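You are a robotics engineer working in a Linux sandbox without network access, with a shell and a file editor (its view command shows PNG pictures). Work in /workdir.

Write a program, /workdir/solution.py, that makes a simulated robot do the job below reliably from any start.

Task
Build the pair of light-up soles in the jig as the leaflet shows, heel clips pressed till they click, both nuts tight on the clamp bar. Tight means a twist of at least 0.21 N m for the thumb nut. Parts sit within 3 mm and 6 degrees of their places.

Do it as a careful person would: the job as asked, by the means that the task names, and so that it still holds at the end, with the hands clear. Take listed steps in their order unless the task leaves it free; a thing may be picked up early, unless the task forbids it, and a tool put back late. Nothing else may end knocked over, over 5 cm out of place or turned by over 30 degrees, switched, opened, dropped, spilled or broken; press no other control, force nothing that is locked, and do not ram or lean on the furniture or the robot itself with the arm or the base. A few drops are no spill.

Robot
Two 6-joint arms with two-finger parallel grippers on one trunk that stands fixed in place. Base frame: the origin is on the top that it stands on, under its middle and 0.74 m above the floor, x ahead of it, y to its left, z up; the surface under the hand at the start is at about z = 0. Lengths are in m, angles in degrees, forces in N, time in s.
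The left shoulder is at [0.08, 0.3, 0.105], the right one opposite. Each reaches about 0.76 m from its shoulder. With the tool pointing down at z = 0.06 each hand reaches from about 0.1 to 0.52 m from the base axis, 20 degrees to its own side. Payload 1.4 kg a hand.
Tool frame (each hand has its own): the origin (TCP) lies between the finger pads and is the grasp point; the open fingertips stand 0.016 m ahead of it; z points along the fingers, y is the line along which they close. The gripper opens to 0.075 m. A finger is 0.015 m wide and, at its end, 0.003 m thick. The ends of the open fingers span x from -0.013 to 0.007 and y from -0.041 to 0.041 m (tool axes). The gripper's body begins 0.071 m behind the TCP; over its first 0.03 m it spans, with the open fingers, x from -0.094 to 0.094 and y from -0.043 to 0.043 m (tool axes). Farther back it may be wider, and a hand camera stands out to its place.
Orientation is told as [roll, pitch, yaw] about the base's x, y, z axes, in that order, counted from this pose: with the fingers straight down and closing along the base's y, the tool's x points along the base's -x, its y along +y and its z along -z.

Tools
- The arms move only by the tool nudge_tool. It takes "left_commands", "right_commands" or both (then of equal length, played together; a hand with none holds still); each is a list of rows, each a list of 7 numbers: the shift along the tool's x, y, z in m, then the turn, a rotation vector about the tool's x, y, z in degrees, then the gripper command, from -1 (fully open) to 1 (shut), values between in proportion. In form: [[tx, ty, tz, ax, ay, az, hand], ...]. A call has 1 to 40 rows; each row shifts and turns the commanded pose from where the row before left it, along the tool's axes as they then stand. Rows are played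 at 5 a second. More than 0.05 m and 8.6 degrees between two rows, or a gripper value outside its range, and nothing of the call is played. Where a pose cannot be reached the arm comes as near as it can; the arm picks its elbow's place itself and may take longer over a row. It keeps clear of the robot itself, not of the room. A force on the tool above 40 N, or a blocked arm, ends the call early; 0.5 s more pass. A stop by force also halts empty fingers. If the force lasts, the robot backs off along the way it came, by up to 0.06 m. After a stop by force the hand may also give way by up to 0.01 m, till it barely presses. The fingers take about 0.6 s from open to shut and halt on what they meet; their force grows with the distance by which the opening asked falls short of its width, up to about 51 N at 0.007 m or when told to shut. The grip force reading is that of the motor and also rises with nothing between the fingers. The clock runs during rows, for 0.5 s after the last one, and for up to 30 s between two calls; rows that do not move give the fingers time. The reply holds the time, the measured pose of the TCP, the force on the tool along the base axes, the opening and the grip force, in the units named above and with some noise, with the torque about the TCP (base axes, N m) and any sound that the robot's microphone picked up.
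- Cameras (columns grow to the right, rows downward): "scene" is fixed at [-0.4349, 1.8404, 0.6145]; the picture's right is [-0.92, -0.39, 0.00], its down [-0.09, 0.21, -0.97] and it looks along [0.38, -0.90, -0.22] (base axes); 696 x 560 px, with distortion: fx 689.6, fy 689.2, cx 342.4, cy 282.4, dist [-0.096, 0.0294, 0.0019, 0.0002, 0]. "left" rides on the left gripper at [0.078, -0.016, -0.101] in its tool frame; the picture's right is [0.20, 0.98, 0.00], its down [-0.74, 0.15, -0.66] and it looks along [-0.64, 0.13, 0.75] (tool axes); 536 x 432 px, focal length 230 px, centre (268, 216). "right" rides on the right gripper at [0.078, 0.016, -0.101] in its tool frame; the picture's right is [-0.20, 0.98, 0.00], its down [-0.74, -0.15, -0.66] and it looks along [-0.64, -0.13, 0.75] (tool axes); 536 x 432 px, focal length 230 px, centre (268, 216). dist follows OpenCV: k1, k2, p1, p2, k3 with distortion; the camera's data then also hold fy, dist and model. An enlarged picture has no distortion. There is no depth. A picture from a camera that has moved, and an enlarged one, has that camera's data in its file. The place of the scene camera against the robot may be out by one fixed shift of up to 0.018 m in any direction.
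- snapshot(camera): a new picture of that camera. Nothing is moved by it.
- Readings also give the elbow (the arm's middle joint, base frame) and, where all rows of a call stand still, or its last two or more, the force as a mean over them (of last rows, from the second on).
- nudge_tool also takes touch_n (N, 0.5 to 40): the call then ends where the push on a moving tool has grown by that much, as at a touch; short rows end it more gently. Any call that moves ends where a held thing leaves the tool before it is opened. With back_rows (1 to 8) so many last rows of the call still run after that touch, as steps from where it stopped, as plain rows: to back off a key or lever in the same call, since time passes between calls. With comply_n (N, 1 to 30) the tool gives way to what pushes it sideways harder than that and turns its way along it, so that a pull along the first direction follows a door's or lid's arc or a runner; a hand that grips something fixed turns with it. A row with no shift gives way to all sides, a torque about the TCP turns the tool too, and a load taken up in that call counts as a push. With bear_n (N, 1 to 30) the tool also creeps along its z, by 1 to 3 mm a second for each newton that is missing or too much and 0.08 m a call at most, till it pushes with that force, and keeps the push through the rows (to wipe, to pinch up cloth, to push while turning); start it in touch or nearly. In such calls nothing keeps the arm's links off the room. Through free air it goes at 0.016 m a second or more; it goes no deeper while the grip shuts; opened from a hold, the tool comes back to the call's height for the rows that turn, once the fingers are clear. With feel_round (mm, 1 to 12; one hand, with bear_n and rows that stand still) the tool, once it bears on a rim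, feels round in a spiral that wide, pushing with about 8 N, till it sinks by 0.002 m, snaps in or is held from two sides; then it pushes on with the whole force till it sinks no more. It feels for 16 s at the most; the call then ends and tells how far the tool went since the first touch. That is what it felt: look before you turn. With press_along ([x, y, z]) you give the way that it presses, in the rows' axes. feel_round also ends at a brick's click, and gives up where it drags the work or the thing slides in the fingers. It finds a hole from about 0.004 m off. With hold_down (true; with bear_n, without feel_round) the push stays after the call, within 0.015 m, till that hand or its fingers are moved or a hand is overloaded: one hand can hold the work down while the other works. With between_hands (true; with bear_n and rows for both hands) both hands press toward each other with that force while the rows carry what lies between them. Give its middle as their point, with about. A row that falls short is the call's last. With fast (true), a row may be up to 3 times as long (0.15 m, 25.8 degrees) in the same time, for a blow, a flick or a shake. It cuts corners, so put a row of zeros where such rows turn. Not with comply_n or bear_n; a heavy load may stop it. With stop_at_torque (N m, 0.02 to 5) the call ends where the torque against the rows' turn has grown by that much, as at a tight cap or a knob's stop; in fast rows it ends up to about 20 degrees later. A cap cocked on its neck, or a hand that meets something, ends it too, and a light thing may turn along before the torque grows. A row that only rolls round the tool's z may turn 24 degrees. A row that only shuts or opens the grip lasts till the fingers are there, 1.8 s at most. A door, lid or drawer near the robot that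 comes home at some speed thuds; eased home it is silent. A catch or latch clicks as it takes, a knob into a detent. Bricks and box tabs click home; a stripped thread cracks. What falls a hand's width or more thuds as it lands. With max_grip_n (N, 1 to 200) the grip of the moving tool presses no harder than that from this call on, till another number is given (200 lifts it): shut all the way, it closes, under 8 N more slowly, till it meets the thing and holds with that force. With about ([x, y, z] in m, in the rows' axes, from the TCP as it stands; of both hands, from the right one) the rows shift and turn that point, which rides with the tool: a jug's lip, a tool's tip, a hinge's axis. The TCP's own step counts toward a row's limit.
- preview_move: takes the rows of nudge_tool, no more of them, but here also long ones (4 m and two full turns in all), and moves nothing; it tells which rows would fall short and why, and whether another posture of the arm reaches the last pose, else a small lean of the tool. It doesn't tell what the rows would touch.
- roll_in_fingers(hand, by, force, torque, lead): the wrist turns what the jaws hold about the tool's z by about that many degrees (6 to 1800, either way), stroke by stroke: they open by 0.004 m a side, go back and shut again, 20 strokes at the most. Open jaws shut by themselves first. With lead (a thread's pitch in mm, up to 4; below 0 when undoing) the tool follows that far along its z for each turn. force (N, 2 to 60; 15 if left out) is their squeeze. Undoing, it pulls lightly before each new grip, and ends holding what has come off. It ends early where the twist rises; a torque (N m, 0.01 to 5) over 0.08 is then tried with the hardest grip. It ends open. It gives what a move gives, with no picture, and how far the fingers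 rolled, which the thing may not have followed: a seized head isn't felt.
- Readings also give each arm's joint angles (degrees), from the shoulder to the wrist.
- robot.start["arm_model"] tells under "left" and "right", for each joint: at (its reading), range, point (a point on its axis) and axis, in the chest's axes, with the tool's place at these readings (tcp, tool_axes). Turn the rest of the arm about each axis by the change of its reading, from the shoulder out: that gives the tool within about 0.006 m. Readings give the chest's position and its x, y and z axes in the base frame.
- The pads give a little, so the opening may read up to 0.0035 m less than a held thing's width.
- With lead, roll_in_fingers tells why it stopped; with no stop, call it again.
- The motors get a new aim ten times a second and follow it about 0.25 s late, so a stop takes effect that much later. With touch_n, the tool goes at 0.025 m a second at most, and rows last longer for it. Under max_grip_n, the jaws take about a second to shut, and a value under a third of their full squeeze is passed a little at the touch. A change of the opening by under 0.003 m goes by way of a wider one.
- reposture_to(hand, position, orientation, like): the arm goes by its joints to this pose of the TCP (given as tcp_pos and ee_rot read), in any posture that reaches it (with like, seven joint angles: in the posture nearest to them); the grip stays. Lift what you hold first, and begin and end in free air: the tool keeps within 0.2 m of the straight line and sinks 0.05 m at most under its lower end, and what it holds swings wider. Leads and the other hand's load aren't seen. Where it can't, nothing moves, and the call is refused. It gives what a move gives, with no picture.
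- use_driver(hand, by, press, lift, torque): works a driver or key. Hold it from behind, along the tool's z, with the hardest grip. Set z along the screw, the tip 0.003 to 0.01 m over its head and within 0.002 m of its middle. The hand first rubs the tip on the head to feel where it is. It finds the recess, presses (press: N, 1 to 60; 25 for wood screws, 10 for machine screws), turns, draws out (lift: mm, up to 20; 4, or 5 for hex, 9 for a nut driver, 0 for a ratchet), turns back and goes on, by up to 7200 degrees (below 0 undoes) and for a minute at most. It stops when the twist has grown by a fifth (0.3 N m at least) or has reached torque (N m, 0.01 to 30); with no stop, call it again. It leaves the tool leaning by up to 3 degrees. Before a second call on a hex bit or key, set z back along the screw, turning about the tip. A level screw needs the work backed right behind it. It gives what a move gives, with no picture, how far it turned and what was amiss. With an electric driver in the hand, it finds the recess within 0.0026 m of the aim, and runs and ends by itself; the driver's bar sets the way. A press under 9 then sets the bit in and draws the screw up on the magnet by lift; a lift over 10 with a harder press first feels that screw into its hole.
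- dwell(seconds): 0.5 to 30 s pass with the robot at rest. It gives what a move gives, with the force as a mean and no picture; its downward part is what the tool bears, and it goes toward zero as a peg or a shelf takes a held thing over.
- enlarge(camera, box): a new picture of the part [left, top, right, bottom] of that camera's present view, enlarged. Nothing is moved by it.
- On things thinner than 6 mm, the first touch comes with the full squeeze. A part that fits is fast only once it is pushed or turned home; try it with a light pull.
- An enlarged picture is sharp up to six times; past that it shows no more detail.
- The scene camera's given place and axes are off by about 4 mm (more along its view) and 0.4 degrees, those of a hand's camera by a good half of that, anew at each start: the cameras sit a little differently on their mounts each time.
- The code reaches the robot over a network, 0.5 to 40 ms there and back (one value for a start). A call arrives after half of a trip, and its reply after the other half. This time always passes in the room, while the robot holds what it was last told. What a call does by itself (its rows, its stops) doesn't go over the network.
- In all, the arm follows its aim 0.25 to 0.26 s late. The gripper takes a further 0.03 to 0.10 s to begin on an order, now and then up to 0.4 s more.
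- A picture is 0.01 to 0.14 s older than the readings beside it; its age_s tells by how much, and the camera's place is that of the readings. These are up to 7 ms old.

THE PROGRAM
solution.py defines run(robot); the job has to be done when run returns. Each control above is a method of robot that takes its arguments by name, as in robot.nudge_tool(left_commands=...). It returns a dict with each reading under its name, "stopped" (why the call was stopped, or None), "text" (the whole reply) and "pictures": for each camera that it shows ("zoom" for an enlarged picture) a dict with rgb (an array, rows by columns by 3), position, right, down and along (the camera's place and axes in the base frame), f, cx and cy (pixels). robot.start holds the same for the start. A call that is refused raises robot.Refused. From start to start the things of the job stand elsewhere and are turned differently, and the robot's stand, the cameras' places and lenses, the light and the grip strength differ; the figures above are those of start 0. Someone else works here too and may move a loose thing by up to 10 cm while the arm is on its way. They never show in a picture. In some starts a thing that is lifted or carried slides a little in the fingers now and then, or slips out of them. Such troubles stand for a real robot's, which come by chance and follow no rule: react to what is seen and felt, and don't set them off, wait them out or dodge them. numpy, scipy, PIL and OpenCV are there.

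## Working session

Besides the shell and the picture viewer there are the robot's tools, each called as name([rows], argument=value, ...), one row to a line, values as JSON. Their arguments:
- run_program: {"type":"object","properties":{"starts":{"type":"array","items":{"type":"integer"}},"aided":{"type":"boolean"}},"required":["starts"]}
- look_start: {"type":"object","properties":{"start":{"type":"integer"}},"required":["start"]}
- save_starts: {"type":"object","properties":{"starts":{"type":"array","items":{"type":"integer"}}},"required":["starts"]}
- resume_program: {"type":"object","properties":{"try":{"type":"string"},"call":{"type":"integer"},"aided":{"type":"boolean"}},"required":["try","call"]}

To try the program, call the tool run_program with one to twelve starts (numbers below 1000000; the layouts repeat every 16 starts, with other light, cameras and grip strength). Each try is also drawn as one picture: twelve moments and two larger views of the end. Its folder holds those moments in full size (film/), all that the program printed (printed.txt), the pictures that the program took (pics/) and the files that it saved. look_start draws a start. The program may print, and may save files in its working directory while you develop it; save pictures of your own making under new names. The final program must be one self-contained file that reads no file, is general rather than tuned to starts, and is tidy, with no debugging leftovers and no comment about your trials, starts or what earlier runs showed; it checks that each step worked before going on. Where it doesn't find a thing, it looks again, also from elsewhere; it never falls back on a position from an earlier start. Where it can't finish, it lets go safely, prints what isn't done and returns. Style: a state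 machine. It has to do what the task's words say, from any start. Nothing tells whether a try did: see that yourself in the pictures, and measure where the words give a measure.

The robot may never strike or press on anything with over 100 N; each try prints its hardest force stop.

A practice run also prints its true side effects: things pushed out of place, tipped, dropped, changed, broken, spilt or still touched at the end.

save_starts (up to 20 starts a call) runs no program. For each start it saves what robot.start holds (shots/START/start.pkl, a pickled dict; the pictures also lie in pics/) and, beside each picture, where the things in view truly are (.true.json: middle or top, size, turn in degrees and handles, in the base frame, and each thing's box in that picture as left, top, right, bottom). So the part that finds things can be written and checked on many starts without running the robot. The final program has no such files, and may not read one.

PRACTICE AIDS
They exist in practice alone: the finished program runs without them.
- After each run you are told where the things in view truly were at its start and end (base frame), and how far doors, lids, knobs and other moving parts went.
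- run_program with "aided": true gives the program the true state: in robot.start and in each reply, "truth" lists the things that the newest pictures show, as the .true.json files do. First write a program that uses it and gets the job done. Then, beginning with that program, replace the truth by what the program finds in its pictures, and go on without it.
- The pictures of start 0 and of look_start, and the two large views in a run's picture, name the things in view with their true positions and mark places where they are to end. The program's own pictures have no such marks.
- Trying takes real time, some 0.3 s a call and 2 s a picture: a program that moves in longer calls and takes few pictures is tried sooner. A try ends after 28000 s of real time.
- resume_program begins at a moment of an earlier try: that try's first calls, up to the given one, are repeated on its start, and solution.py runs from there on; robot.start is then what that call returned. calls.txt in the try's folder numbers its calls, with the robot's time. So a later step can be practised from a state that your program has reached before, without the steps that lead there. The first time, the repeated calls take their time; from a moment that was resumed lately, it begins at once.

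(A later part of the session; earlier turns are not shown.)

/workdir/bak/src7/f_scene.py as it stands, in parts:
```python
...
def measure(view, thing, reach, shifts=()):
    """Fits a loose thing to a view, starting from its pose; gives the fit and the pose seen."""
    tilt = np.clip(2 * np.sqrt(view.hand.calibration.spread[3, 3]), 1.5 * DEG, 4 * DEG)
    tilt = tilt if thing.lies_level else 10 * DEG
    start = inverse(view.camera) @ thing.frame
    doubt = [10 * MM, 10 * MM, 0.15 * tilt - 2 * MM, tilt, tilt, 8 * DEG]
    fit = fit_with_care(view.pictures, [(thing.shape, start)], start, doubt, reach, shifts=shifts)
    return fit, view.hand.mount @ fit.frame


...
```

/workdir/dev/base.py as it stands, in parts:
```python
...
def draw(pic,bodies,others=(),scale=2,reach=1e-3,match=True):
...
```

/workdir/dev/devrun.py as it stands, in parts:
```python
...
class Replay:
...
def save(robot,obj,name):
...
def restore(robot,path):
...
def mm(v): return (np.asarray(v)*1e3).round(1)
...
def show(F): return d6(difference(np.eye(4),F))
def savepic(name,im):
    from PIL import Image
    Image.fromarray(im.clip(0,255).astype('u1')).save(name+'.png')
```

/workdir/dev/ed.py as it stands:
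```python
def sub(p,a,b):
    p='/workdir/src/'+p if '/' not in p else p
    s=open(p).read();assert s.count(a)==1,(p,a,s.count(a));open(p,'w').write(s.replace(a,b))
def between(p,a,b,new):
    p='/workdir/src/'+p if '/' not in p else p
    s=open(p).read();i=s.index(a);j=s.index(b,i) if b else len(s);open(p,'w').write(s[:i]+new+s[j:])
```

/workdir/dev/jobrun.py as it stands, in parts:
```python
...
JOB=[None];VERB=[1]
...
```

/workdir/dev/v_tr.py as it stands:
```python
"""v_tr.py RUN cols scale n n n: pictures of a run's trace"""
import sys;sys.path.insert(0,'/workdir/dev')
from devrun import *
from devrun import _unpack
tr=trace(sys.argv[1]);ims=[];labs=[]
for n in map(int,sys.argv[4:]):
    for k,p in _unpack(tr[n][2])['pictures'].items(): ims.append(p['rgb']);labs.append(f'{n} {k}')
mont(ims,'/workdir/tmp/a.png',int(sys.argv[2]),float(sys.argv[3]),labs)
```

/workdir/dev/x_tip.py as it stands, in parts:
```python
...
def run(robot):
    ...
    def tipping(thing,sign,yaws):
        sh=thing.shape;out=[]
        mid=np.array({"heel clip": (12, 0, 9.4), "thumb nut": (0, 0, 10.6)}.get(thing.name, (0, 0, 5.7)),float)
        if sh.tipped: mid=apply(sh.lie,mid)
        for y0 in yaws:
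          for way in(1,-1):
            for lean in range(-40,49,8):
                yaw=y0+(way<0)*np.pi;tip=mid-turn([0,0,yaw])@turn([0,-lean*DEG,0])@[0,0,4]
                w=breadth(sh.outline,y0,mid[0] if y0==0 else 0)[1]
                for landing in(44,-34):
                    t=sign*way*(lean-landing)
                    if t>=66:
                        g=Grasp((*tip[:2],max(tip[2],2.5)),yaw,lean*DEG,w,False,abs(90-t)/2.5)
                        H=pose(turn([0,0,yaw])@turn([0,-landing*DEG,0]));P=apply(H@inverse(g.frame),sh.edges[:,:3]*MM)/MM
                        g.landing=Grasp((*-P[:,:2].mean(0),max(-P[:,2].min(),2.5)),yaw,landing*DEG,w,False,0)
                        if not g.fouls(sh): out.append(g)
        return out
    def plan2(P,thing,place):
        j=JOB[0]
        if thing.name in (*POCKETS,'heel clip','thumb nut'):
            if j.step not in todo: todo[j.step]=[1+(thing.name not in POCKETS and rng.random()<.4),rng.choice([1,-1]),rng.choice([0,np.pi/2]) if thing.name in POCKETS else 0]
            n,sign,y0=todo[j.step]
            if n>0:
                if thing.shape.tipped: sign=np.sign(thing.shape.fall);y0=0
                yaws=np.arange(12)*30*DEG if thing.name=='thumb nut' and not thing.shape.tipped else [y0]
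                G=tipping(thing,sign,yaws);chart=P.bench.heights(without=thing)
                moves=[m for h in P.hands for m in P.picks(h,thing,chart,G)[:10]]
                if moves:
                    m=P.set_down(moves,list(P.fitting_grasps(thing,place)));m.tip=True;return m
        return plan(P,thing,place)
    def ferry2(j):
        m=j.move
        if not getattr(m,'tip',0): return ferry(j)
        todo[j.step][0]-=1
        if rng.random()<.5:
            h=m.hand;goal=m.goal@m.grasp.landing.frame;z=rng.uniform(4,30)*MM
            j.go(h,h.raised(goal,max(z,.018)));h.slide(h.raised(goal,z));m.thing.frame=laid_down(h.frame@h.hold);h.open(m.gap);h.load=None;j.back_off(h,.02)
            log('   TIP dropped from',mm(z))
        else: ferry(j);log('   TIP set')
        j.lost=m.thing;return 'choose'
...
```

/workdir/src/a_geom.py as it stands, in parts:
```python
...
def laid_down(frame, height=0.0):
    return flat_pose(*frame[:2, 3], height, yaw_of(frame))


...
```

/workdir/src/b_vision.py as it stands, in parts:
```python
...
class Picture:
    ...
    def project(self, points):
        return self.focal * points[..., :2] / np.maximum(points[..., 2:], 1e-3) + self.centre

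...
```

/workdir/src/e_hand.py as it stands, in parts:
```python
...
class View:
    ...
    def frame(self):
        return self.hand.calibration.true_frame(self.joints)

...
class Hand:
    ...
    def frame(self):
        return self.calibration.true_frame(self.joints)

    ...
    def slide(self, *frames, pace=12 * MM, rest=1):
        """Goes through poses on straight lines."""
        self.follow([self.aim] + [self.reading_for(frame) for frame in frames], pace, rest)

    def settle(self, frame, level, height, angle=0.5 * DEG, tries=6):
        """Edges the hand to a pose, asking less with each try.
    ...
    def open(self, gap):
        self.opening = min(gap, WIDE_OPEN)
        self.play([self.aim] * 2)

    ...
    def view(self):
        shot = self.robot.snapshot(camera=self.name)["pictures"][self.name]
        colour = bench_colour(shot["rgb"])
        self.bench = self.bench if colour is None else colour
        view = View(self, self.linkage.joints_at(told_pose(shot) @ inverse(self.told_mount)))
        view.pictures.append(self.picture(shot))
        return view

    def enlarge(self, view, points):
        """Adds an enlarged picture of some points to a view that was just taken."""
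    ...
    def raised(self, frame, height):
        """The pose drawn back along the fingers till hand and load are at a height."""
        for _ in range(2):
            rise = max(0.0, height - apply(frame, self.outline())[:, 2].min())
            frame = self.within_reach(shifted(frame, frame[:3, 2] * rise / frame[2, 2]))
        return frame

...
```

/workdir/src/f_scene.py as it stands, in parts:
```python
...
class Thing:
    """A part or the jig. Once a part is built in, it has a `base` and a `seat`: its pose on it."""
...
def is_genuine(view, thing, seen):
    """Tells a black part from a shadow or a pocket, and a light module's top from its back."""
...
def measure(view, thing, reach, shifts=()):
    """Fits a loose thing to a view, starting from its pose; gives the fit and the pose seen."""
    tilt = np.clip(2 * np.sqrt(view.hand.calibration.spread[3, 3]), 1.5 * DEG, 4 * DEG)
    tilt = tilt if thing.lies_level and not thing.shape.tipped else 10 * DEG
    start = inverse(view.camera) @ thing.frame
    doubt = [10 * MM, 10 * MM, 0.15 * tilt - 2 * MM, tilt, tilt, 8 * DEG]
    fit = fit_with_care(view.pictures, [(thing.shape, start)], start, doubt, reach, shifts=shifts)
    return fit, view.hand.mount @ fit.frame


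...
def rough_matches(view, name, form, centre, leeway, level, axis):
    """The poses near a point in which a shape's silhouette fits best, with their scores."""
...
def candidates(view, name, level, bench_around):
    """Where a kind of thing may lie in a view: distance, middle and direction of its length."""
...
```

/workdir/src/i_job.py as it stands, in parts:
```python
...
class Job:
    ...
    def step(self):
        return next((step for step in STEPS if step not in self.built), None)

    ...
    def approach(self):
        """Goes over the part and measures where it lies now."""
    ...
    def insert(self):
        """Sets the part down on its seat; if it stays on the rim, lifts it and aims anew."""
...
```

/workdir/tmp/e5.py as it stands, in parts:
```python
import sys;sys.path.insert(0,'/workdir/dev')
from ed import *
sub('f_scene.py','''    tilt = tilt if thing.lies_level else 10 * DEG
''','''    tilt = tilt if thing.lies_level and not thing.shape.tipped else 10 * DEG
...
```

```bash
cd /workdir; cat > tmp/e6.py <<'EOF'
import sys;sys.path.insert(0,'/workdir/dev')
from ed import *
sub('f_scene.py','''thing.lies_level and not thing.shape.tipped else 10''','''thing.lies_level else 10''')
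f='/workdir/dev/x_tip.py'
sub(f,"if t>=66:","if t>=76:")
sub(f,"abs(90-t)/2.5)","abs(90-t)*2)")
sub(f,"[1+(thing.name not in POCKETS and rng.random()<.4),","[1+(thing.name not in ('gel pad','arch shank') and rng.random()<.4),")
sub(f,"""        if rng.random()<.5:
            h=m.hand;goal=m.goal@m.grasp.landing.frame;z=rng.uniform(4,30)*MM
            j.go(h,h.raised(goal,max(z,.018)));h.slide(h.raised(goal,z));""","""        if 1:
            h=m.hand;goal=m.goal@m.grasp.landing.frame;z=rng.uniform(4,30)*MM if rng.random()<.3 else .5*MM
            j.go(h,h.raised(goal,max(z,.018)));h.slide(h.raised(goal,z));h.settle(h.raised(goal,z),.003,.0007,.02,tries=3);""")
EOF
python3 tmp/e6.py; cat > dev/tipsm.sh <<'EOF'
#!/bin/bash
for r in "$@"; do echo "### $r"; grep -E '^== approach.* on |TIP|FOUND|^!!|^END' /workdir/runs/$r/log.txt | sed -E 's/ +/ /g; s/thing \[.*grasp//; s/step.*//; s/== approach//; s/ t=[0-9]+//; s/ 0\. 0\. 0\.//' | cut -c1-130; done
EOF
chmod +x dev/tipsm.sh
```

```text
(no output)
```

run_program(starts=[96,97,98,99])

```text
start 96: the program ran to its end; ended at 1639 s after 967 calls; force stops 0; side effects: none; picture: runs/036_start96/film.png
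truly, at the start (base frame, m): lilac outsole middle [0.305, -0.354, 0.006], turned -86.0 degrees; white midsole middle [0.184, 0.166, 0.012], turned -92.0 degrees; light module middle [0.473, 0.02, 0.006], turned -175.0 degrees; arch shank middle [0.345, 0.146, 0.006], turned -118.0 degrees; gel pad middle [0.519, 0.146, 0.006], turned 153.0 degrees; pink insole middle [0.256, 0.271, 0.02], turned -98.0 degrees; lilac outsole middle [0.305, 0.054, 0.006], turned -93.0 degrees; white midsole middle [0.244, -0.461, 0.012], turned -93.0 degrees; light module middle [0.423, -0.654, 0.006], turned 19.0 degrees; arch shank middle [0.455, -0.421, 0.006], turned -66.0 degrees; gel pad middle [0.478, -0.483, 0.006], turned 105.0 degrees; pink insole middle [0.289, -0.556, 0.02], turned -90.0 degrees; clamp bar middle [0.476, -0.164, 0.006], turned -88.0 degrees; heel clip middle [0.617, 0.19, 0.01], turned -173.0 degrees; thumb nut middle [0.395, 0.238, 0.008], turned -64.0 degrees; heel clip middle [0.376, -0.463, 0.01], turned 93.0 degrees
truly, at the end (base frame, m): lilac outsole middle [0.33, -0.095, 0.018], turned -90.0 degrees; white midsole middle [0.33, -0.096, 0.027], turned -90.0 degrees; arch shank middle [0.343, 0.143, 0.018], turned -106.0 degrees; gel pad middle [0.369, -0.096, 0.029], turned -90.0 degrees; pink insole middle [0.256, 0.271, 0.02], turned -98.0 degrees; white midsole middle [0.329, -0.206, 0.027], turned -90.0 degrees; arch shank middle [0.455, -0.421, 0.006], turned -66.0 degrees; pink insole middle [0.289, -0.556, 0.02], turned -90.0 degrees; clamp bar middle [0.476, -0.164, 0.006], turned -88.0 degrees; heel clip middle [0.617, 0.19, 0.01], turned -173.0 degrees; thumb nut middle [0.395, 0.238, 0.008], turned -64.0 degrees; heel clip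 middle [0.376, -0.463, 0.01], turned 93.0 degrees; insole rest middle [0.289, -0.555, 0.009], turned -90.0 degrees; insole rest middle [0.256, 0.27, 0.009], turned -98.0 degrees
ferry: the right arm was stopped: stopped in row 32 (right hand): the held thing left the tool; the commanded pose is now the measured one
search: the arch shank is nowhere to be seen
search: the arch shank is nowhere to be seen
search: the arch shank is nowhere to be seen
Not done: left arch shank, right arch shank, left heel clip, right heel clip, left insole, right insole, clamp bar, left thumb nut, right thumb nut

start 97: the program ran to its end; ended at 2150 s after 1211 calls; force stops 0; side effects: none; picture: runs/036_start97/film.png
truly, at the start (base frame, m): lilac outsole middle [0.255, 0.046, 0.006], turned -86.0 degrees; white midsole middle [0.266, 0.561, 0.012], turned -86.0 degrees; light module middle [0.504, 0.498, 0.006], turned 60.0 degrees; arch shank middle [0.405, 0.551, 0.006], turned -102.0 degrees; gel pad middle [0.494, 0.755, 0.006], turned 21.0 degrees; pink insole middle [0.333, 0.658, 0.02], turned -87.0 degrees; lilac outsole middle [0.255, 0.454, 0.006], turned -93.0 degrees; white midsole middle [0.211, -0.061, 0.012], turned -99.0 degrees; light module middle [0.381, 0.077, 0.006], turned -158.0 degrees; arch shank middle [0.401, 0.005, 0.006], turned -85.0 degrees; gel pad middle [0.42, 0.135, 0.006], turned -165.0 degrees; pink insole middle [0.191, -0.189, 0.02], turned -70.0 degrees; clamp bar middle [0.479, 0.09, 0.006], turned 92.0 degrees; heel clip middle [0.547, 0.659, 0.01], turned -70.0 degrees; thumb nut middle [0.426, 0.412, 0.008], turned -33.0 degrees; heel clip middle [0.346, -0.25, 0.01], turned 1.0 degrees
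truly, at the end (base frame, m): lilac outsole middle [0.28, 0.305, 0.018], turned -90.0 degrees; white midsole middle [0.28, 0.305, 0.027], turned -91.0 degrees; pink insole middle [0.28, 0.305, 0.038], turned -91.0 degrees; lilac outsole middle [0.279, 0.196, 0.018], turned -90.0 degrees; white midsole middle [0.278, 0.196, 0.027], turned -89.0 degrees; pink insole middle [0.277, 0.196, 0.038], turned -89.0 degrees; clamp bar middle [0.315, 0.249, 0.046], turned 90.0 degrees; heel clip middle [0.213, 0.306, 0.038], turned -89.0 degrees; thumb nut middle [0.315, 0.372, 0.06], turned 60.0 degrees; heel clip middle [0.211, 0.195, 0.038], turned -89.0 degrees; thumb nut middle [0.315, 0.128, 0.06], turned -111.0 degrees; insole rest middle [0.333, 0.657, 0.009], turned -87.0 degrees; insole rest middle [0.19, -0.188, 0.009], turned -70.0 degrees
snap: the heel clip does not click; it may be upside down
snap: the heel clip does not click; it may be upside down
Both soles are built and clamped.

start 98: the program ran to its end; ended at 2508 s after 1420 calls; force stops 0; side effects: none; picture: runs/036_start98/film.png
truly, at the start (base frame, m): lilac outsole middle [0.255, 0.046, 0.006], turned -86.0 degrees; white midsole middle [0.236, 0.552, 0.012], turned -88.0 degrees; light module middle [0.488, 0.491, 0.006], turned 179.0 degrees; arch shank middle [0.47, 0.405, 0.006], turned -60.0 degrees; gel pad middle [0.344, 0.657, 0.006], turned 131.0 degrees; pink insole middle [0.181, 0.69, 0.02], turned -88.0 degrees; lilac outsole middle [0.264, 0.461, 0.006], turned -89.0 degrees; white midsole middle [0.246, -0.055, 0.012], turned -87.0 degrees; light module middle [0.453, 0.0, 0.006], turned -117.0 degrees; arch shank middle [0.375, -0.039, 0.006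], turned -103.0 degrees; gel pad middle [0.493, -0.069, 0.006], turned 123.0 degrees; pink insole middle [0.197, -0.16, 0.02], turned -81.0 degrees; clamp bar middle [0.448, 0.226, 0.006], turned -87.0 degrees; heel clip middle [0.339, 0.762, 0.01], turned 12.0 degrees; thumb nut middle [0.55, 0.526, 0.008], turned -130.0 degrees; heel clip middle [0.381, -0.209, 0.01], turned 79.0 degrees
truly, at the end (base frame, m): lilac outsole middle [0.279, 0.305, 0.018], turned -90.0 degrees; white midsole middle [0.278, 0.305, 0.027], turned -91.0 degrees; pink insole middle [0.279, 0.305, 0.038], turned -91.0 degrees; lilac outsole middle [0.28, 0.196, 0.018], turned -91.0 degrees; white midsole middle [0.279, 0.196, 0.027], turned -91.0 degrees; pink insole middle [0.278, 0.197, 0.038], turned -90.0 degrees; clamp bar middle [0.314, 0.25, 0.046], turned 90.0 degrees; heel clip middle [0.212, 0.305, 0.038], turned -89.0 degrees; thumb nut middle [0.315, 0.372, 0.06], turned 159.0 degrees; heel clip middle [0.212, 0.198, 0.038], turned -90.0 degrees; thumb nut middle [0.315, 0.128, 0.06], turned -154.0 degrees; insole rest middle [0.181, 0.69, 0.009], turned -88.0 degrees; insole rest middle [0.197, -0.159, 0.009], turned -81.0 degrees
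snap: the heel clip does not click; it may be upside down
snap: the heel clip does not click; it may be upside down
Both soles are built and clamped.

start 99: the program ran to its end; ended at 1232 s after 681 calls; force stops 0; side effects: none; picture: runs/036_start99/film.png
truly, at the start (base frame, m): lilac outsole middle [0.255, -0.354, 0.006], turned -86.0 degrees; white midsole middle [0.191, 0.156, 0.012], turned -97.0 degrees; light module middle [0.458, 0.151, 0.006], turned -146.0 degrees; arch shank middle [0.337, 0.134, 0.006], turned -74.0 degrees; gel pad middle [0.569, 0.188, 0.006], turned 30.0 degrees; pink insole middle [0.225, 0.3, 0.02], turned -122.0 degrees; lilac outsole middle [0.231, 0.055, 0.006], turned -93.0 degrees; white midsole middle [0.222, -0.456, 0.012], turned -86.0 degrees; light module middle [0.454, -0.388, 0.006], turned 79.0 degrees; arch shank middle [0.355, -0.428, 0.006], turned -76.0 degrees; gel pad middle [0.45, -0.622, 0.006], turned 121.0 degrees; pink insole middle [0.206, -0.579, 0.02], turned -75.0 degrees; clamp bar middle [0.45, -0.196, 0.006], turned -103.0 degrees; heel clip middle [0.377, 0.223, 0.01], turned 6.0 degrees; thumb nut middle [0.422, 0.345, 0.008], turned 110.0 degrees; heel clip middle [0.353, -0.613, 0.01], turned -101.0 degrees
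truly, at the end (base frame, m): lilac outsole middle [0.279, -0.095, 0.018], turned -90.0 degrees; white midsole middle [0.28, -0.095, 0.027], turned -90.0 degrees; light module middle [0.225, -0.095, 0.029], turned 90.0 degrees; arch shank middle [0.277, 0.036, 0.018], turned 89.0 degrees; pink insole middle [0.225, 0.3, 0.02], turned -122.0 degrees; lilac outsole middle [0.281, -0.204, 0.018], turned -90.0 degrees; white midsole middle [0.282, -0.204, 0.027], turned -90.0 degrees; light module middle [0.226, -0.203, 0.029], turned 90.0 degrees; arch shank middle [0.267, -0.095, 0.029], turned -90.0 degrees; pink insole middle [0.206, -0.579, 0.02], turned -75.0 degrees; clamp bar middle [0.45, -0.196, 0.006], turned -103.0 degrees; heel clip middle [0.377, 0.223, 0.01], turned 6.0 degrees; thumb nut middle [0.422, 0.345, 0.008], turned 110.0 degrees; heel clip middle [0.353, -0.613, 0.01], turned -101.0 degrees; thumb nut middle [0.414, -0.47, 0.008], turned 59.0 degrees; insole rest middle [0.206, -0.578, 0.009], turned -75.0 degrees
grip: the fingers did not get down beside the light module
fit: the right arm was stopped: stopped in row 9 (right hand): the held thing left the tool; the commanded pose is now the measured one
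choose: no hand can take the arch shank from where it lies
choose: no hand can take the arch shank from where it lies
choose: no hand can take the arch shank from where it lies
choose: no hand can take the arch shank from where it lies
choose: no hand can take the arch shank from where it lies
choose: no hand can take the arch shank from where it lies
choose: no hand can take the arch shank from where it lies
choose: no hand can take the arch shank from where it lies
choose: no hand can take the arch shank from where it lies
choose: no hand can take the arch shank from where it lies
choose: no hand can take the arch shank from where it lies
choose: no hand can take the arch shank from where it lies
choose: no hand can take the arch shank from where it lies
choose: no hand can take the arch shank from where it lies
choose: no hand can take the arch shank from where it lies
Not done: right arch shank, left heel clip, right heel clip, left insole, right insole, clamp bar, left thumb nut, right thumb nut
```

```bash
cd /workdir; dev/tipsm.sh 036_start96 036_start97 036_start98 036_start99
```

```text
### 036_start96
 TIP dropped from 11.0
 FOUND light module on its end 0.82 True [340.69 42.48 35.39]
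 ('light module', 1) [293] on its end left [348. 36. -90.]  [-2.12 0. 12.5 0. 32. 0. ] gap 45.8
 FOUND light module on its head 0.99 True [352.27 30.68 88.38]
 ('light module', 1) [313] on its head left [ 348. 52. -120.]  [ -2.97 0. 6.59 73.21 -0. 164.44] gap 45.8
 FOUND light module on its end 0.99 True [ 353.34 56.73 0. -0. -0. -118.41]
 ('light module', 1) [329] on its end left [348. 36. -90.]  [-1.63 0. 12.23 0. 24. 0. ] gap 39.8
 FOUND light module 0 0.99 True [351.71 24.21 92.39]
 TIP dropped from 0.5
 FOUND gel pad 0 1.0 True [344.18 44.89 150.59]
!! ferry: the right arm was stopped: stopped in row 32 (right hand): the held thing left the tool; the commanded pose is now the m
 FOUND gel pad 0 1.0 True [346.32 48.54 72.16]
 TIP dropped from 11.2
 FOUND gel pad 0 1.0 True [315.14 59.89 164.51]
!! search: the arch shank is nowhere to be seen
!! search: the arch shank is nowhere to be seen
!! search: the arch shank is nowhere to be seen
!! Not done: left arch shank, right arch shank, left heel clip, right heel clip, left insole, right insole, clamp bar, left thumb 
END None ('arch shank', 1) cpu=531
### 036_start97
 TIP dropped from 0.5
 FOUND light module on its side 0.96 True [267.45 48.96 150.4 ]
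 ('light module', 1) [251] on its side right [268. 68. -90.]  [ 2.57 -0. 10.84 -61.56 0. 169.14] gap 49.8
 TIP dropped from 0.5
 FOUND light module on its head 0.99 True [268.93 67.64 -2.17]
 ('light module', 1) [271] on its head left [268. 52. 15.]  [ 2.97 -0. 6.59 -0. -48. -0. ] gap 45.8
 FOUND light module on its head 0.98 True [269.76 68.57 -1.83]
 ('light module', 1) [276] on its head right [268. 52. -30.]  [ 2.97 -0. 6.59 -0. -48. -0. ] gap 45.8
 FOUND light module on its end 0.95 True [262.53 54.81 -29.83]
 ('light module', 1) [297] on its end right [268. 68. 90.]  [-2.12 0. 12.5 0. 32. 0. ] gap 45.8
 FOUND light module 0 1.0 True [269.17 75.06 88.92]
 FOUND arch shank 0 1.0 True [ 391.34 -1.52 0. -0. -0. -177.07]
 TIP dropped from 0.5
 FOUND heel clip on its back 0.89 True [264.96 33.04 -15.76]
 ('heel clip', 1) [539] on its back right [268. 52. -75.]  [ 2.22 0. 29. -49.61 0. 173.03] gap 75.0
 FOUND heel clip 0 0.93 True [271.43 46.87 -84.01]
 FOUND heel clip 0 0.95 True [ 370.07 -180.89 89.73]
 TIP dropped from 9.8
 FOUND heel clip 0 0.91 True [256.2 29.45 68.84]
!! snap: the heel clip does not click; it may be upside down
 ('heel clip', -1) [653] on its head right [ 268. 52. -105.]  [ 9.11 -0. 6.34 0. 40. 0. ] gap 75.0
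 FOUND heel clip 0 0.96 True [268.12 53.73 -59.41]
!! snap: the heel clip does not click; it may be upside down
 ('heel clip', -1) [691] on its head right [ 268. 36. -135.]  [ 11.68 -0. 5.4 0. 0. 180. ] gap 75.0
 ('heel clip', -1) [707] on its head left [ 268. 36. -165.]  [ 9.11 -0. 6.34 0. 40. 0. ] gap 75.0
 FOUND heel clip on its back 0.74 True [268.15 32.93 14.25]
 ('heel clip', -1) [732] on its back left [ 268. 36. -150.]  [ 2.22 0. 29. -49.61 0. 173.03] gap 75.0
 ('heel clip', -1) [735] on its back left [ 268. 36. -165.]  [ 1.73 0. 28.74 -37.42 0. 176.07] gap 75.0
 FOUND heel clip 0 0.97 True [ 263.94 34.55 0. -0. -0. -164.17]
 TIP dropped from 0.5
 FOUND thumb nut on its rim 0.98 True [267.76 50.94 179.23]
 ('thumb nut', 1) [915] on its rim right [268. 68. 90.]  [ 0.48 0. 11.11 0. 32. 0. ] gap 47.1
 FOUND thumb nut 0 1.0 True [270.6 69.15 -0.37]
 TIP dropped from 6.5
 FOUND thumb nut on its head 1.0 True [249.65 54.1 -0. ]
 ('thumb nut', -1) [1061] on its head left [268. 52. 30.]  [ 2.55 -0. 6.04 -61.56 0. 169.14] gap 47.1
 FOUND thumb nut on its rim 0.94 True [268.5 52.15 31.67]
 ('thumb nut', -1) [1086] on its rim left [ 268. 52. -120.]  [ 2.6 0. 10.51 ] gap 47.1
 ('thumb nut', -1) [1100] on its rim left [268. 52. -30.]  [ 0.48 0. 11.11 0. 32. 0. ] gap 47.1
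 FOUND thumb nut 0 0.99 True [272.02 46.36 5.57]
!! Both soles are built and clamped.
END None None cpu=232
### 036_start98
 TIP dropped from 8.4
 FOUND light module on its head 1.0 True [253.56 61.67 74.62]
 ('light module', -1) [289] on its head left [ 268. 52. -165.]  [ 2.12 -0. 5.41 -49.61 0. 173.03] gap 45.8
 TIP dropped from 8.4
 FOUND light module on its end 0.93 True [256.04 49.35 15.8 ]
 ('light module', -1) [306] on its end left [ 284. 52. -150.]  [ 0. 0. 11.89 ] gap 45.8
 ('light module', -1) [320] on its end left [284. 52. 0.]  [-2.12 0. 12.5 0. 32. 0. ] gap 45.8
 FOUND light module 0 0.99 True [291.47 49.86 -0.51]
 TIP dropped from 0.5
 FOUND gel pad 0 0.98 True [296.78 52.2 91.87]
 TIP dropped from 0.5
 FOUND arch shank on its side 0.98 True [ 297.51 49.77 0. -0. -0. -134.3 ]
 ('arch shank', -1) [487] on its side left [284. 52. 105.]  [-2.12 0. 5.54 0. 32. 0. ] gap 53.7
 FOUND arch shank 0 0.9 True [289.13 52.15 106.28]
 TIP dropped from 0.5
 FOUND heel clip on its ends 0.94 True [282.39 35.05 59.14]
 ('heel clip', 1) [552] on its ends left [284. 36. 60.]  [ -2.22 0. 5.63 49.61 -0. 173.03] gap 75.0
 FOUND heel clip 0 0.93 True [287.32 43.92 59.11]
!! snap: the heel clip does not click; it may be upside down
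 ('heel clip', 1) [597] on its head right [ 284. 36. -120.]  [ 9.11 -0. 6.34 0. 40. 0. ] gap 75.0
 FOUND heel clip on its back 0.88 True [286.14 34.66 59.83]
 ('heel clip', 1) [688] on its back left [ 284. 36. -150.]  [ 1.73 0. 28.74 -37.42 0. 176.07] gap 75.0
 ('heel clip', 1) [692] on its back left [ 300. 36. -150.]  [ 2.22 0. 29. -49.61 0. 173.03] gap 75.0
 FOUND heel clip 0 0.97 True [ 291.84 31.4 0. -0. -0. -144.19]
 TIP dropped from 27.0
 FOUND heel clip 0 0.98 True [250.88 -1.12 35.95]
 TIP dropped from 0.5
 FOUND heel clip on its ends 0.93 True [ 283.42 35.95 0. -0. -0. -151.41]
 ('heel clip', -1) [793] on its ends left [268. 36. 30.]  [-2.22 0. 5.63 0. 32. 0. ] gap 75.0
 FOUND heel clip 0 0.93 True [273.11 38.81 29.26]
!! snap: the heel clip does not click; it may be upside down
 ('heel clip', -1) [850] on its head left [ 284. 36. -135.]  [11.68 -0. 5.4 ] gap 75.0
 ('heel clip', -1) [865] on its head left [ 300. 36. -150.]  [ 9.11 -0. 6.34 0. 40. 0. ] gap 75.0
 FOUND heel clip on its back 0.78 True [ 297.11 32.82 0. -0. -0. -149.91]
 ('heel clip', -1) [889] on its back left [300. 52. 75.]  [ 1.73 0. 28.74 0. -24. 0. ] gap 75.0
 FOUND heel clip 0 0.95 True [312.5 76.39 85.59]
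 TIP dropped from 0.5
 FOUND thumb nut on its rim 0.96 True [ 286.84 51.15 0. -0. -0. -165.01]
 ('thumb nut', 1) [1084] on its rim left [284. 52. -30.]  [ 0.48 0. 11.11 0. 32. 0. ] gap 47.1
 FOUND thumb nut 0 0.98 True [283.52 51.07 -6.38]
 TIP dropped from 10.1
 FOUND thumb nut on its head 0.98 True [269.42 80.54 0.95]
 ('thumb nut', 1) [1127] on its head left [284. 52. 30.]  [ 1.26 2.23 6.04 41.59 24.01 -114.27] gap 47.1
 FOUND thumb nut on its rim 0.91 True [285.96 54.06 30.02]
 ('thumb nut', 1) [1149] on its rim left [ 284. 52. -120.]  [ 2.6 0. 10.51 0. 0. 180. ] gap 47.1
 ('thumb nut', 1) [1165] on its rim left [300. 52. 15.]  [ 0.48 0. 11.11 0. 32. 0. ] gap 47.1
 FOUND thumb nut 0 0.99 True [300.86 51.24 -0.88]
 TIP dropped from 0.5
 FOUND thumb nut on its rim 0.99 True [285.69 54.59 150.68]
 ('thumb nut', -1) [1300] on its rim right [284. 52. 150.]  [ 0.03 0. 11.44 61.56 -0. 169.14] gap 47.1
 FOUND thumb nut 0 1.0 True [289.66 45.68 -1.08]
!! Both soles are built and clamped.
END None None cpu=276
### 036_start99
 TIP dropped from 0.5
 FOUND light module on its side 0.89 True [265.12 50.97 -0.47]
 ('light module', 1) [243] on its side left [268. 36. 105.]  [-1.63 0. 10.25 0. 24. 0. ] gap 49.8
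 FOUND light module on its head 0.99 True [268.48 34.11 105.35]
 ('light module', 1) [260] on its head left [ 268. 52. -105.]  [ -2.97 0. 6.59 73.21 -0. 164.44] gap 45.8
 FOUND light module on its end 0.94 True [269.9 50.04 75.04]
 ('light module', 1) [279] on its end left [ 268. 36. -105.]  [-2.12 0. 12.5 0. 32. 0. ] gap 45.8
 FOUND light module on its head 1.0 True [268.03 34.07 75.66]
 ('light module', 1) [295] on its head left [268. 52. -60.]  [-2.57 0. 6.04 0. 40. 0. ] gap 45.8
!! grip: the fingers did not get down beside the light module
 ('light module', 1) [311] on its head left [ 268. 52. -105.]  [ -2.97 0. 6.59 73.21 -0. 164.44] gap 45.8
 FOUND light module on its end 0.94 True [ 268.99 52.65 0. -0. -0. -105.63]
 ('light module', 1) [331] on its end right [268. 52. -30.]  [ -2.12 0. 12.5 49.61 -0. 173.03] gap 45.8
 FOUND light module 0 1.0 True [268.74 53.53 150.38]
 TIP dropped from 22.5
 FOUND gel pad on its end 0.9 True [ 277.58 64.08 0. -0. -0. -144.13]
 ('gel pad', 1) [427] on its end left [268. 36. -90.]  [-2.12 0. 13.39 0. 32. 0. ] gap 61.4
 FOUND gel pad 0 0.98 True [269.23 34.71 91.26]
 TIP dropped from 10.3
 FOUND gel pad on its end 0.95 True [238.35 56.82 165.86]
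 ('gel pad', -1) [501] on its end right [268. 52. 30.]  [-2.12 0. 13.39 0. 32. 0. ] gap 61.4
 FOUND gel pad 0 0.99 True [268.97 54.68 30.08]
 TIP dropped from 0.5
 FOUND arch shank on its side 0.78 False [559.05 588.25 35.51 0.01 -0.08 -56.16]
!! fit: the right arm was stopped: stopped in row 9 (right hand): the held thing left the tool; the commanded pose is now the meas
 FOUND arch shank 0 0.99 True [ 342.16 -415.54 18.44]
!! choose: no hand can take the arch shank from where it lies
!! choose: no hand can take the arch shank from where it lies
!! choose: no hand can take the arch shank from where it lies
!! choose: no hand can take the arch shank from where it lies
!! choose: no hand can take the arch shank from where it lies
!! choose: no hand can take the arch shank from where it lies
!! choose: no hand can take the arch shank from where it lies
!! choose: no hand can take the arch shank from where it lies
!! choose: no hand can take the arch shank from where it lies
!! choose: no hand can take the arch shank from where it lies
!! choose: no hand can take the arch shank from where it lies
!! choose: no hand can take the arch shank from where it lies
!! choose: no hand can take the arch shank from where it lies
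!! choose: no hand can take the arch shank from where it lies
!! choose: no hand can take the arch shank from where it lies
!! Not done: right arch shank, left heel clip, right heel clip, left insole, right insole, clamp bar, left thumb nut, right thumb 
END None ('arch shank', -1) cpu=198
```

```bash
cd /workdir; grep -E '^== (search|approach)' runs/036_start96/log.txt | tail -5 | cut -c1-120; grep -E '^== search' runs/036_start99/log.txt | tail -2;  grep -E '^== search' runs/036_start98/log.txt | sed -n 7,9p; cat tmp/t9.py
```

```text
== approach ('gel pad', -1) [526] t=838 0 right final thing [315.14  59.89   0.     0.     0.   164.51] grasp [  0.    0
== approach ('arch shank', 1) [577] t=914 0 left [316.  36. 180.] thing [358.26 146.65   0.     0.     0.   152.47] gras
== search ('arch shank', 1) [581] t=928 
== search ('arch shank', 1) [710] t=1159 
== search ('arch shank', 1) [838] t=1364 
== search ('arch shank', 1) [571] t=1033 
== search ('arch shank', 1) [652] t=1181 
== search ('heel clip', 1) [550] t=890 
== search ('heel clip', 1) [566] t=918 
== search ('heel clip', 1) [619] t=1014 
import sys;sys.path.insert(0,'/workdir/dev')
from jobrun import *
VERB[0]=2
run,ck,stop=sys.argv[1:4]
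offline(run,ck,until=lambda j:j.robot.n>=int(stop))
print(open('log.txt').read()[:2500]);print(os.listdir('.'))
```

```bash
cd /workdir; awk '/== choose \(.gel pad., -1\)/{f=1} f' runs/036_start96/log.txt | head -42 | sed -E 's/ +/ /g' | cut -c1-200; cd dev; python3 v_tr.py 036_start96 3 0.85 580 581 583; cp ../tmp/a.png ../tmp/b.png; python3 v_tr.py 036_start99 3 0.85 573 575 577; python3 -c "
from PIL import Image
import numpy as np
Image.fromarray(np.vstack([np.array(Image.open('/workdir/tmp/'+f)) for f in('b.png','a.png')])).save('/workdir/tmp/a.png')"
```

```text
== choose ('gel pad', -1) [490] t=758 
== approach ('gel pad', -1) [490] t=758 0 right [348. 52. 60.] thing [ 495.08 -479.36 0. 0. 0. 14.82] grasp [ 0. 0. 5.5 -6.28 -6.28 -89.84] gap 51.6
 [493] spot n=1 sup 1.00 seen 190 step [ 0.81 -2.14 0.48 0.18 0.57 0.69] 
== grip ('gel pad', -1) [493] t=764 
 [495] r {'heed': 0} at [ 496.62 -479.6 22.58 -5.55 -6.66 -74.23] F [ 3.5 -2.1 0.9] T -0.03 gap 51.6 
 [495] settled [ 0.79 -0.62 -0.74 -0.16 0.34 0.17]
 [496] settled [ 0.51 0.56 -0.63 -0.16 0.34 0.07]
 [497] r {'max_grip_n': 200} at [ 496.66 -480.83 3.24 -5.32 -6.86 -74.3 ] F [ 2.4 -0.9 1.6] T -0.01 gap 32.8 
== ferry ('gel pad', -1) [498] t=772 
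 [499] r {} at [344.37 51.98 22.11 -2.05 -7.98 -30.11] F [ 0.3 -1.4 0.2] T 0.0 gap 0.0 stopped in row 32 (right hand): the held thing left the tool; the commanded pose is now the measured onestopped i
!! ferry: the right arm was stopped: stopped in row 32 (right hand): the held thing left the tool; the commanded pose is now the measured one
== recover ('gel pad', -1) [499] t=780 
== choose ('gel pad', -1) [501] t=783 
== search ('gel pad', -1) [501] t=783 
 FOUND gel pad 0 1.0 True [346.32 48.54 0. 0. 0. 72.16]
== choose ('gel pad', -1) [504] t=796 
== approach ('gel pad', -1) [504] t=796 0 left [348. 52. -15.] thing [346.32 48.54 0. 0. 0. 72.16] grasp [-2.57 0. 6.04 0. 40. 0. ] gap 61.4
 [507] spot n=1 sup 0.99 seen 181 step [-0.82 -0.26 -0.06 0.67 0.09 -0.16] 
== grip ('gel pad', -1) [507] t=803 
 [509] l {'heed': 0} at [348.02 55.32 19.72 -25.38 34.87 69.18] F [ 0. -0.2 -0.6] T 0.02 gap 61.0 
 [510] l {'heed': 0} at [350.27 56.04 20.5 -25.49 34.54 69.07] F [-2. -1. 1.3] T 0.01 gap 61.0 
 [510] settled [ 1.05 -0.22 0.68 -0.28 -0.12 0.08]
 [512] l {'heed': 0} at [347.79 43.47 12.28 -25.45 34.69 69.12] F [1.4 2.2 8.4] T -0.09 gap 61.0 
 [513] l {'heed': 0} at [347.23 43.25 12.71 -25.83 34.8 68.86] F [0.8 1.2 7.8] T -0.05 gap 61.0 
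 [514] l {'heed': 0} at [347.5 42.9 12.48 -26. 34.83 69.14] F [ 1.2 0.6 11.9] T -0.06 gap 61.0 
 [515] l {'heed': 0} at [346.2 44.04 11.96 -25.89 35.18 69.24] F [-0.5 2.7 14.2] T -0.06 gap 61.0 
 [516] l {'heed': 0} at [341.58 47.07 4.24 -24.37 34.66 68.78] F [ 0.1 1.9 14.7] T 0.0 gap 61.0 
 [517] l {'heed': 0} at [343.27 47.01 3.97 -24.39 34.41 69.2 ] F [ 0.5 1.6 13.7] T -0.08 gap 61.1 
 [518] l {'heed': 0} at [343.63 46.89 4.04 -24.51 34.33 69.33] F [ 0.5 2.2 13.5] T -0.06 gap 61.3 
 [518] settled [-2.06 1.65 -1.99 0.59 0.26 0.01]
 [519] l {'max_grip_n': 200} at [344.75 46.51 4.36 -24.65 34.51 69.56] F [-2.5 3.2 13.2] T 0.37 gap 42.8 
== ferry ('gel pad', -1) [520] t=824 
 [522] settled [-1.68 -0.39 0.05 0.16 0.35 0.1 ]
 TIP dropped from 11.2
== choose ('gel pad', -1) [524] t=834 
== search ('gel pad', -1) [524] t=834 
 FOUND gel pad 0 1.0 True [315.14 59.89 0. 0. 0. 164.51]
== choose ('gel pad', -1) [526] t=838 
== approach ('gel pad', -1) [526] t=838 0 right final thing [315.14 59.89 0. 0. 0. 164.51] grasp [ 0. 0. 5.5 -0. -0. -90. ] gap 51.6
 [530] spot n=1 sup 0.98 seen 187 step [ 1.17 -2.17 0.75 -0.83 -0.41 0.83] 
== grip ('gel pad', -1) [530] t=852 
 [532] r {'heed': 0} at [315.07 62.58 22.71 0.18 -0.19 75.42] F [-0.2 -1.1 0. ] T -0.01 gap 51.7 
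```

View /workdir/tmp/a.png

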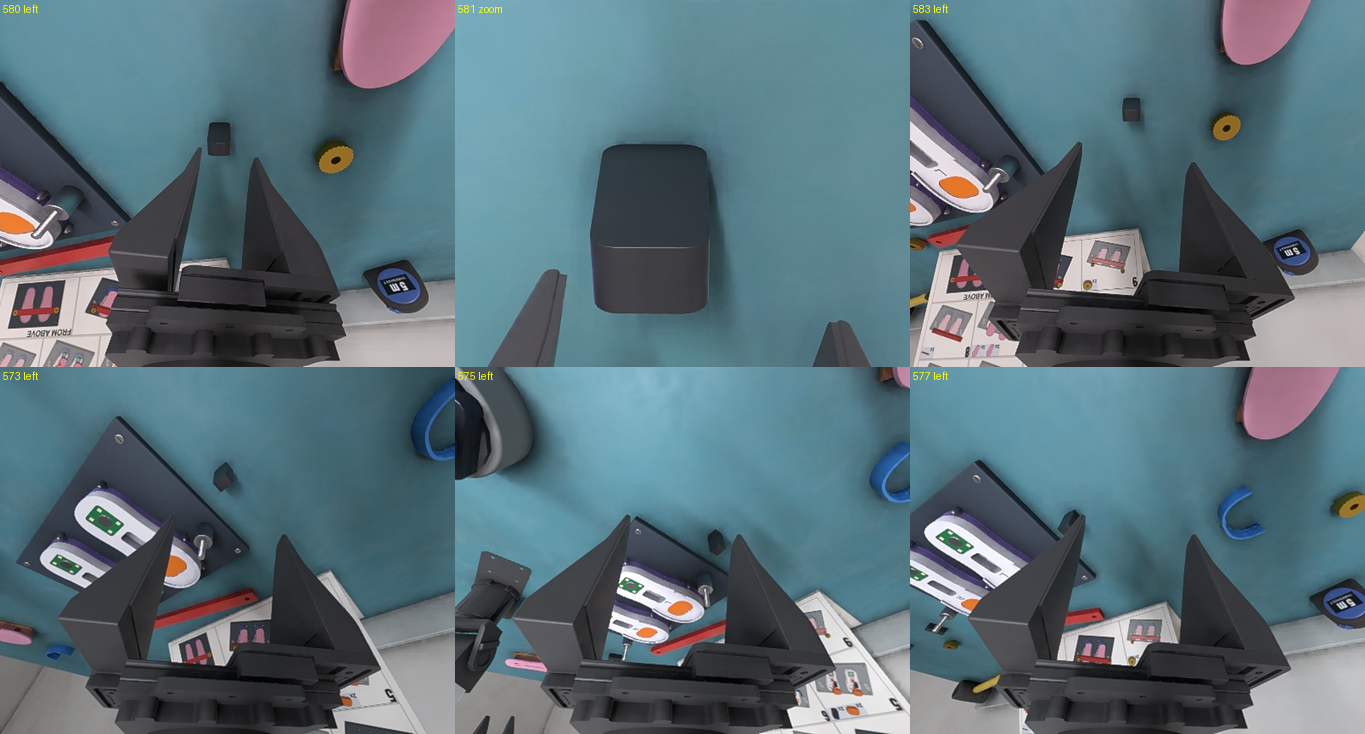

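```bash
cd /workdir; cat > tmp/t3.py <<'EOF'
import sys; sys.path.insert(0,'/workdir/dev')
from jobrun import *
def views(run,ck,n,zoom=0):
    rp=Replay(run);robot,job=restore(rp,f'/workdir/runs/{run}/ck_{ck}.pkl');rp.n=n-1;JOB[0]=job;os.chdir('/workdir/tmp/off')
    tr=rp.tr;h=job.hands[tr[n][1]['camera']=='right'];h.gap=tr[n-1][2].get(h.name+'_finger_gap',h.gap)
    v=h.view()
    if zoom: h.enlarge(v,np.array([[.3,0,0],[.31,0,0]]))
    return v
ims=[]
for run,ck,n,z,c in(('036_start96','581_search',583,0,(.356,.145)),('036_start96','581_search',580,1,(.356,.145)),('036_start99','571_search',573,0,(.268,.045))):
    v=views(run,ck,n,z);print([(mm(x[1])) for x in candidates(v,'arch shank',0,0)]);best=None
    for form in(0,'on its end','on its side'):
        for s,f in rough_matches(v,'arch shank',form,np.array(c),.01,0,None):
            t=Thing('arch shank',form,f);fit,seen=measure(v,t,3*MM);t.frame=laid_down(v.frame@seen);fit2,seen2=measure(v,t,4*MM)
            print(n,z,form,round(s,2),show(f)[[0,1,5]],round(fit.support,2),round(fit2.support,2),show(v.frame@seen2),is_genuine(v,t,seen2))
            if form=='on its end' and best is None: best=1;ims.append(draw(v.pictures[-1],[(t.shape,fit2.frame)],scale=1 if z else 4))
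            if form=='on its end' and best==1 and not z:
                p=(v.pictures[0].project(fit2.frame[:3,3])*4).astype(int);ims[-1]=ims[-1][p[1]-150:p[1]+282,p[0]-268:p[0]+268];best=2
savepic('/workdir/tmp/a',np.hstack(ims))
EOF
python3 tmp/t3.py
```

```text
[array([398.2, 231.4])]
583 0 0 -0.19 [357. 141. 170.] 0.44 0.4 [354.64 142.75  -0.16   0.01  -0.1  163.74] False
583 0 on its end 0.15 [359. 142.  90.] 0.5 0.53 [356.5  142.29  -0.01   0.35  -0.62  97.43] True
583 0 on its end 0.15 [359. 142. -90.] 0.5 0.51 [356.45 142.32  -0.08   0.65   0.31 -82.57] True
583 0 on its side -0.17 [363. 140. 100.] 0.2 0.24 [367.94 140.15  -0.03  -0.21   0.16  99.53] False
583 0 on its side -0.17 [363. 140. -80.] 0.18 0.23 [366.02 140.07   0.03  -0.    -0.04 -78.6 ] False
[array([399.5, 231.9])]
580 1 0 0.01 [362. 141. 160.] 0.33 0.36 [360.09 141.5    0.01  -0.01  -0.14 164.91] False
580 1 on its end 0.18 [359. 142.  90.] 0.4 0.42 [356.51 142.45   0.09   0.31  -0.14  99.22] True
580 1 on its end 0.18 [359. 142. -90.] 0.42 0.41 [356.38 142.52   0.33   0.18   0.3  -81.11] True
580 1 on its side 0.07 [370. 130.  20.] 0.16 0.16 [372.42 128.82  -0.04   0.11  -0.08  19.17] False
580 1 on its side 0.07 [ 370.  130. -160.] 0.17 0.2 [ 373.6   128.35    0.     -0.02    0.11 -162.18] False
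[]
573 0 0 -0.38 [267.  35. 130.] 0.22 0.35 [262.26  35.74  -0.06   0.01   0.02 129.39] False
573 0 on its end -0.05 [267.  34.  40.] 0.35 0.34 [264.58  37.18  -0.02  -0.3   -0.    35.64] True
573 0 on its end -0.05 [ 267.   34. -140.] 0.32 0.32 [ 264.69   37.26   -0.13    0.29   -0.41 -144.93] True
573 0 on its side -0.27 [268.  37.  20.] 0.18 0.14 [267.01  40.71  -0.02  -0.01   0.02  19.8 ] False
573 0 on its side -0.27 [ 268.   37. -160.] 0.18 0.11 [ 267.18   40.61   -0.01   -0.04   -0.02 -160.99] False
```

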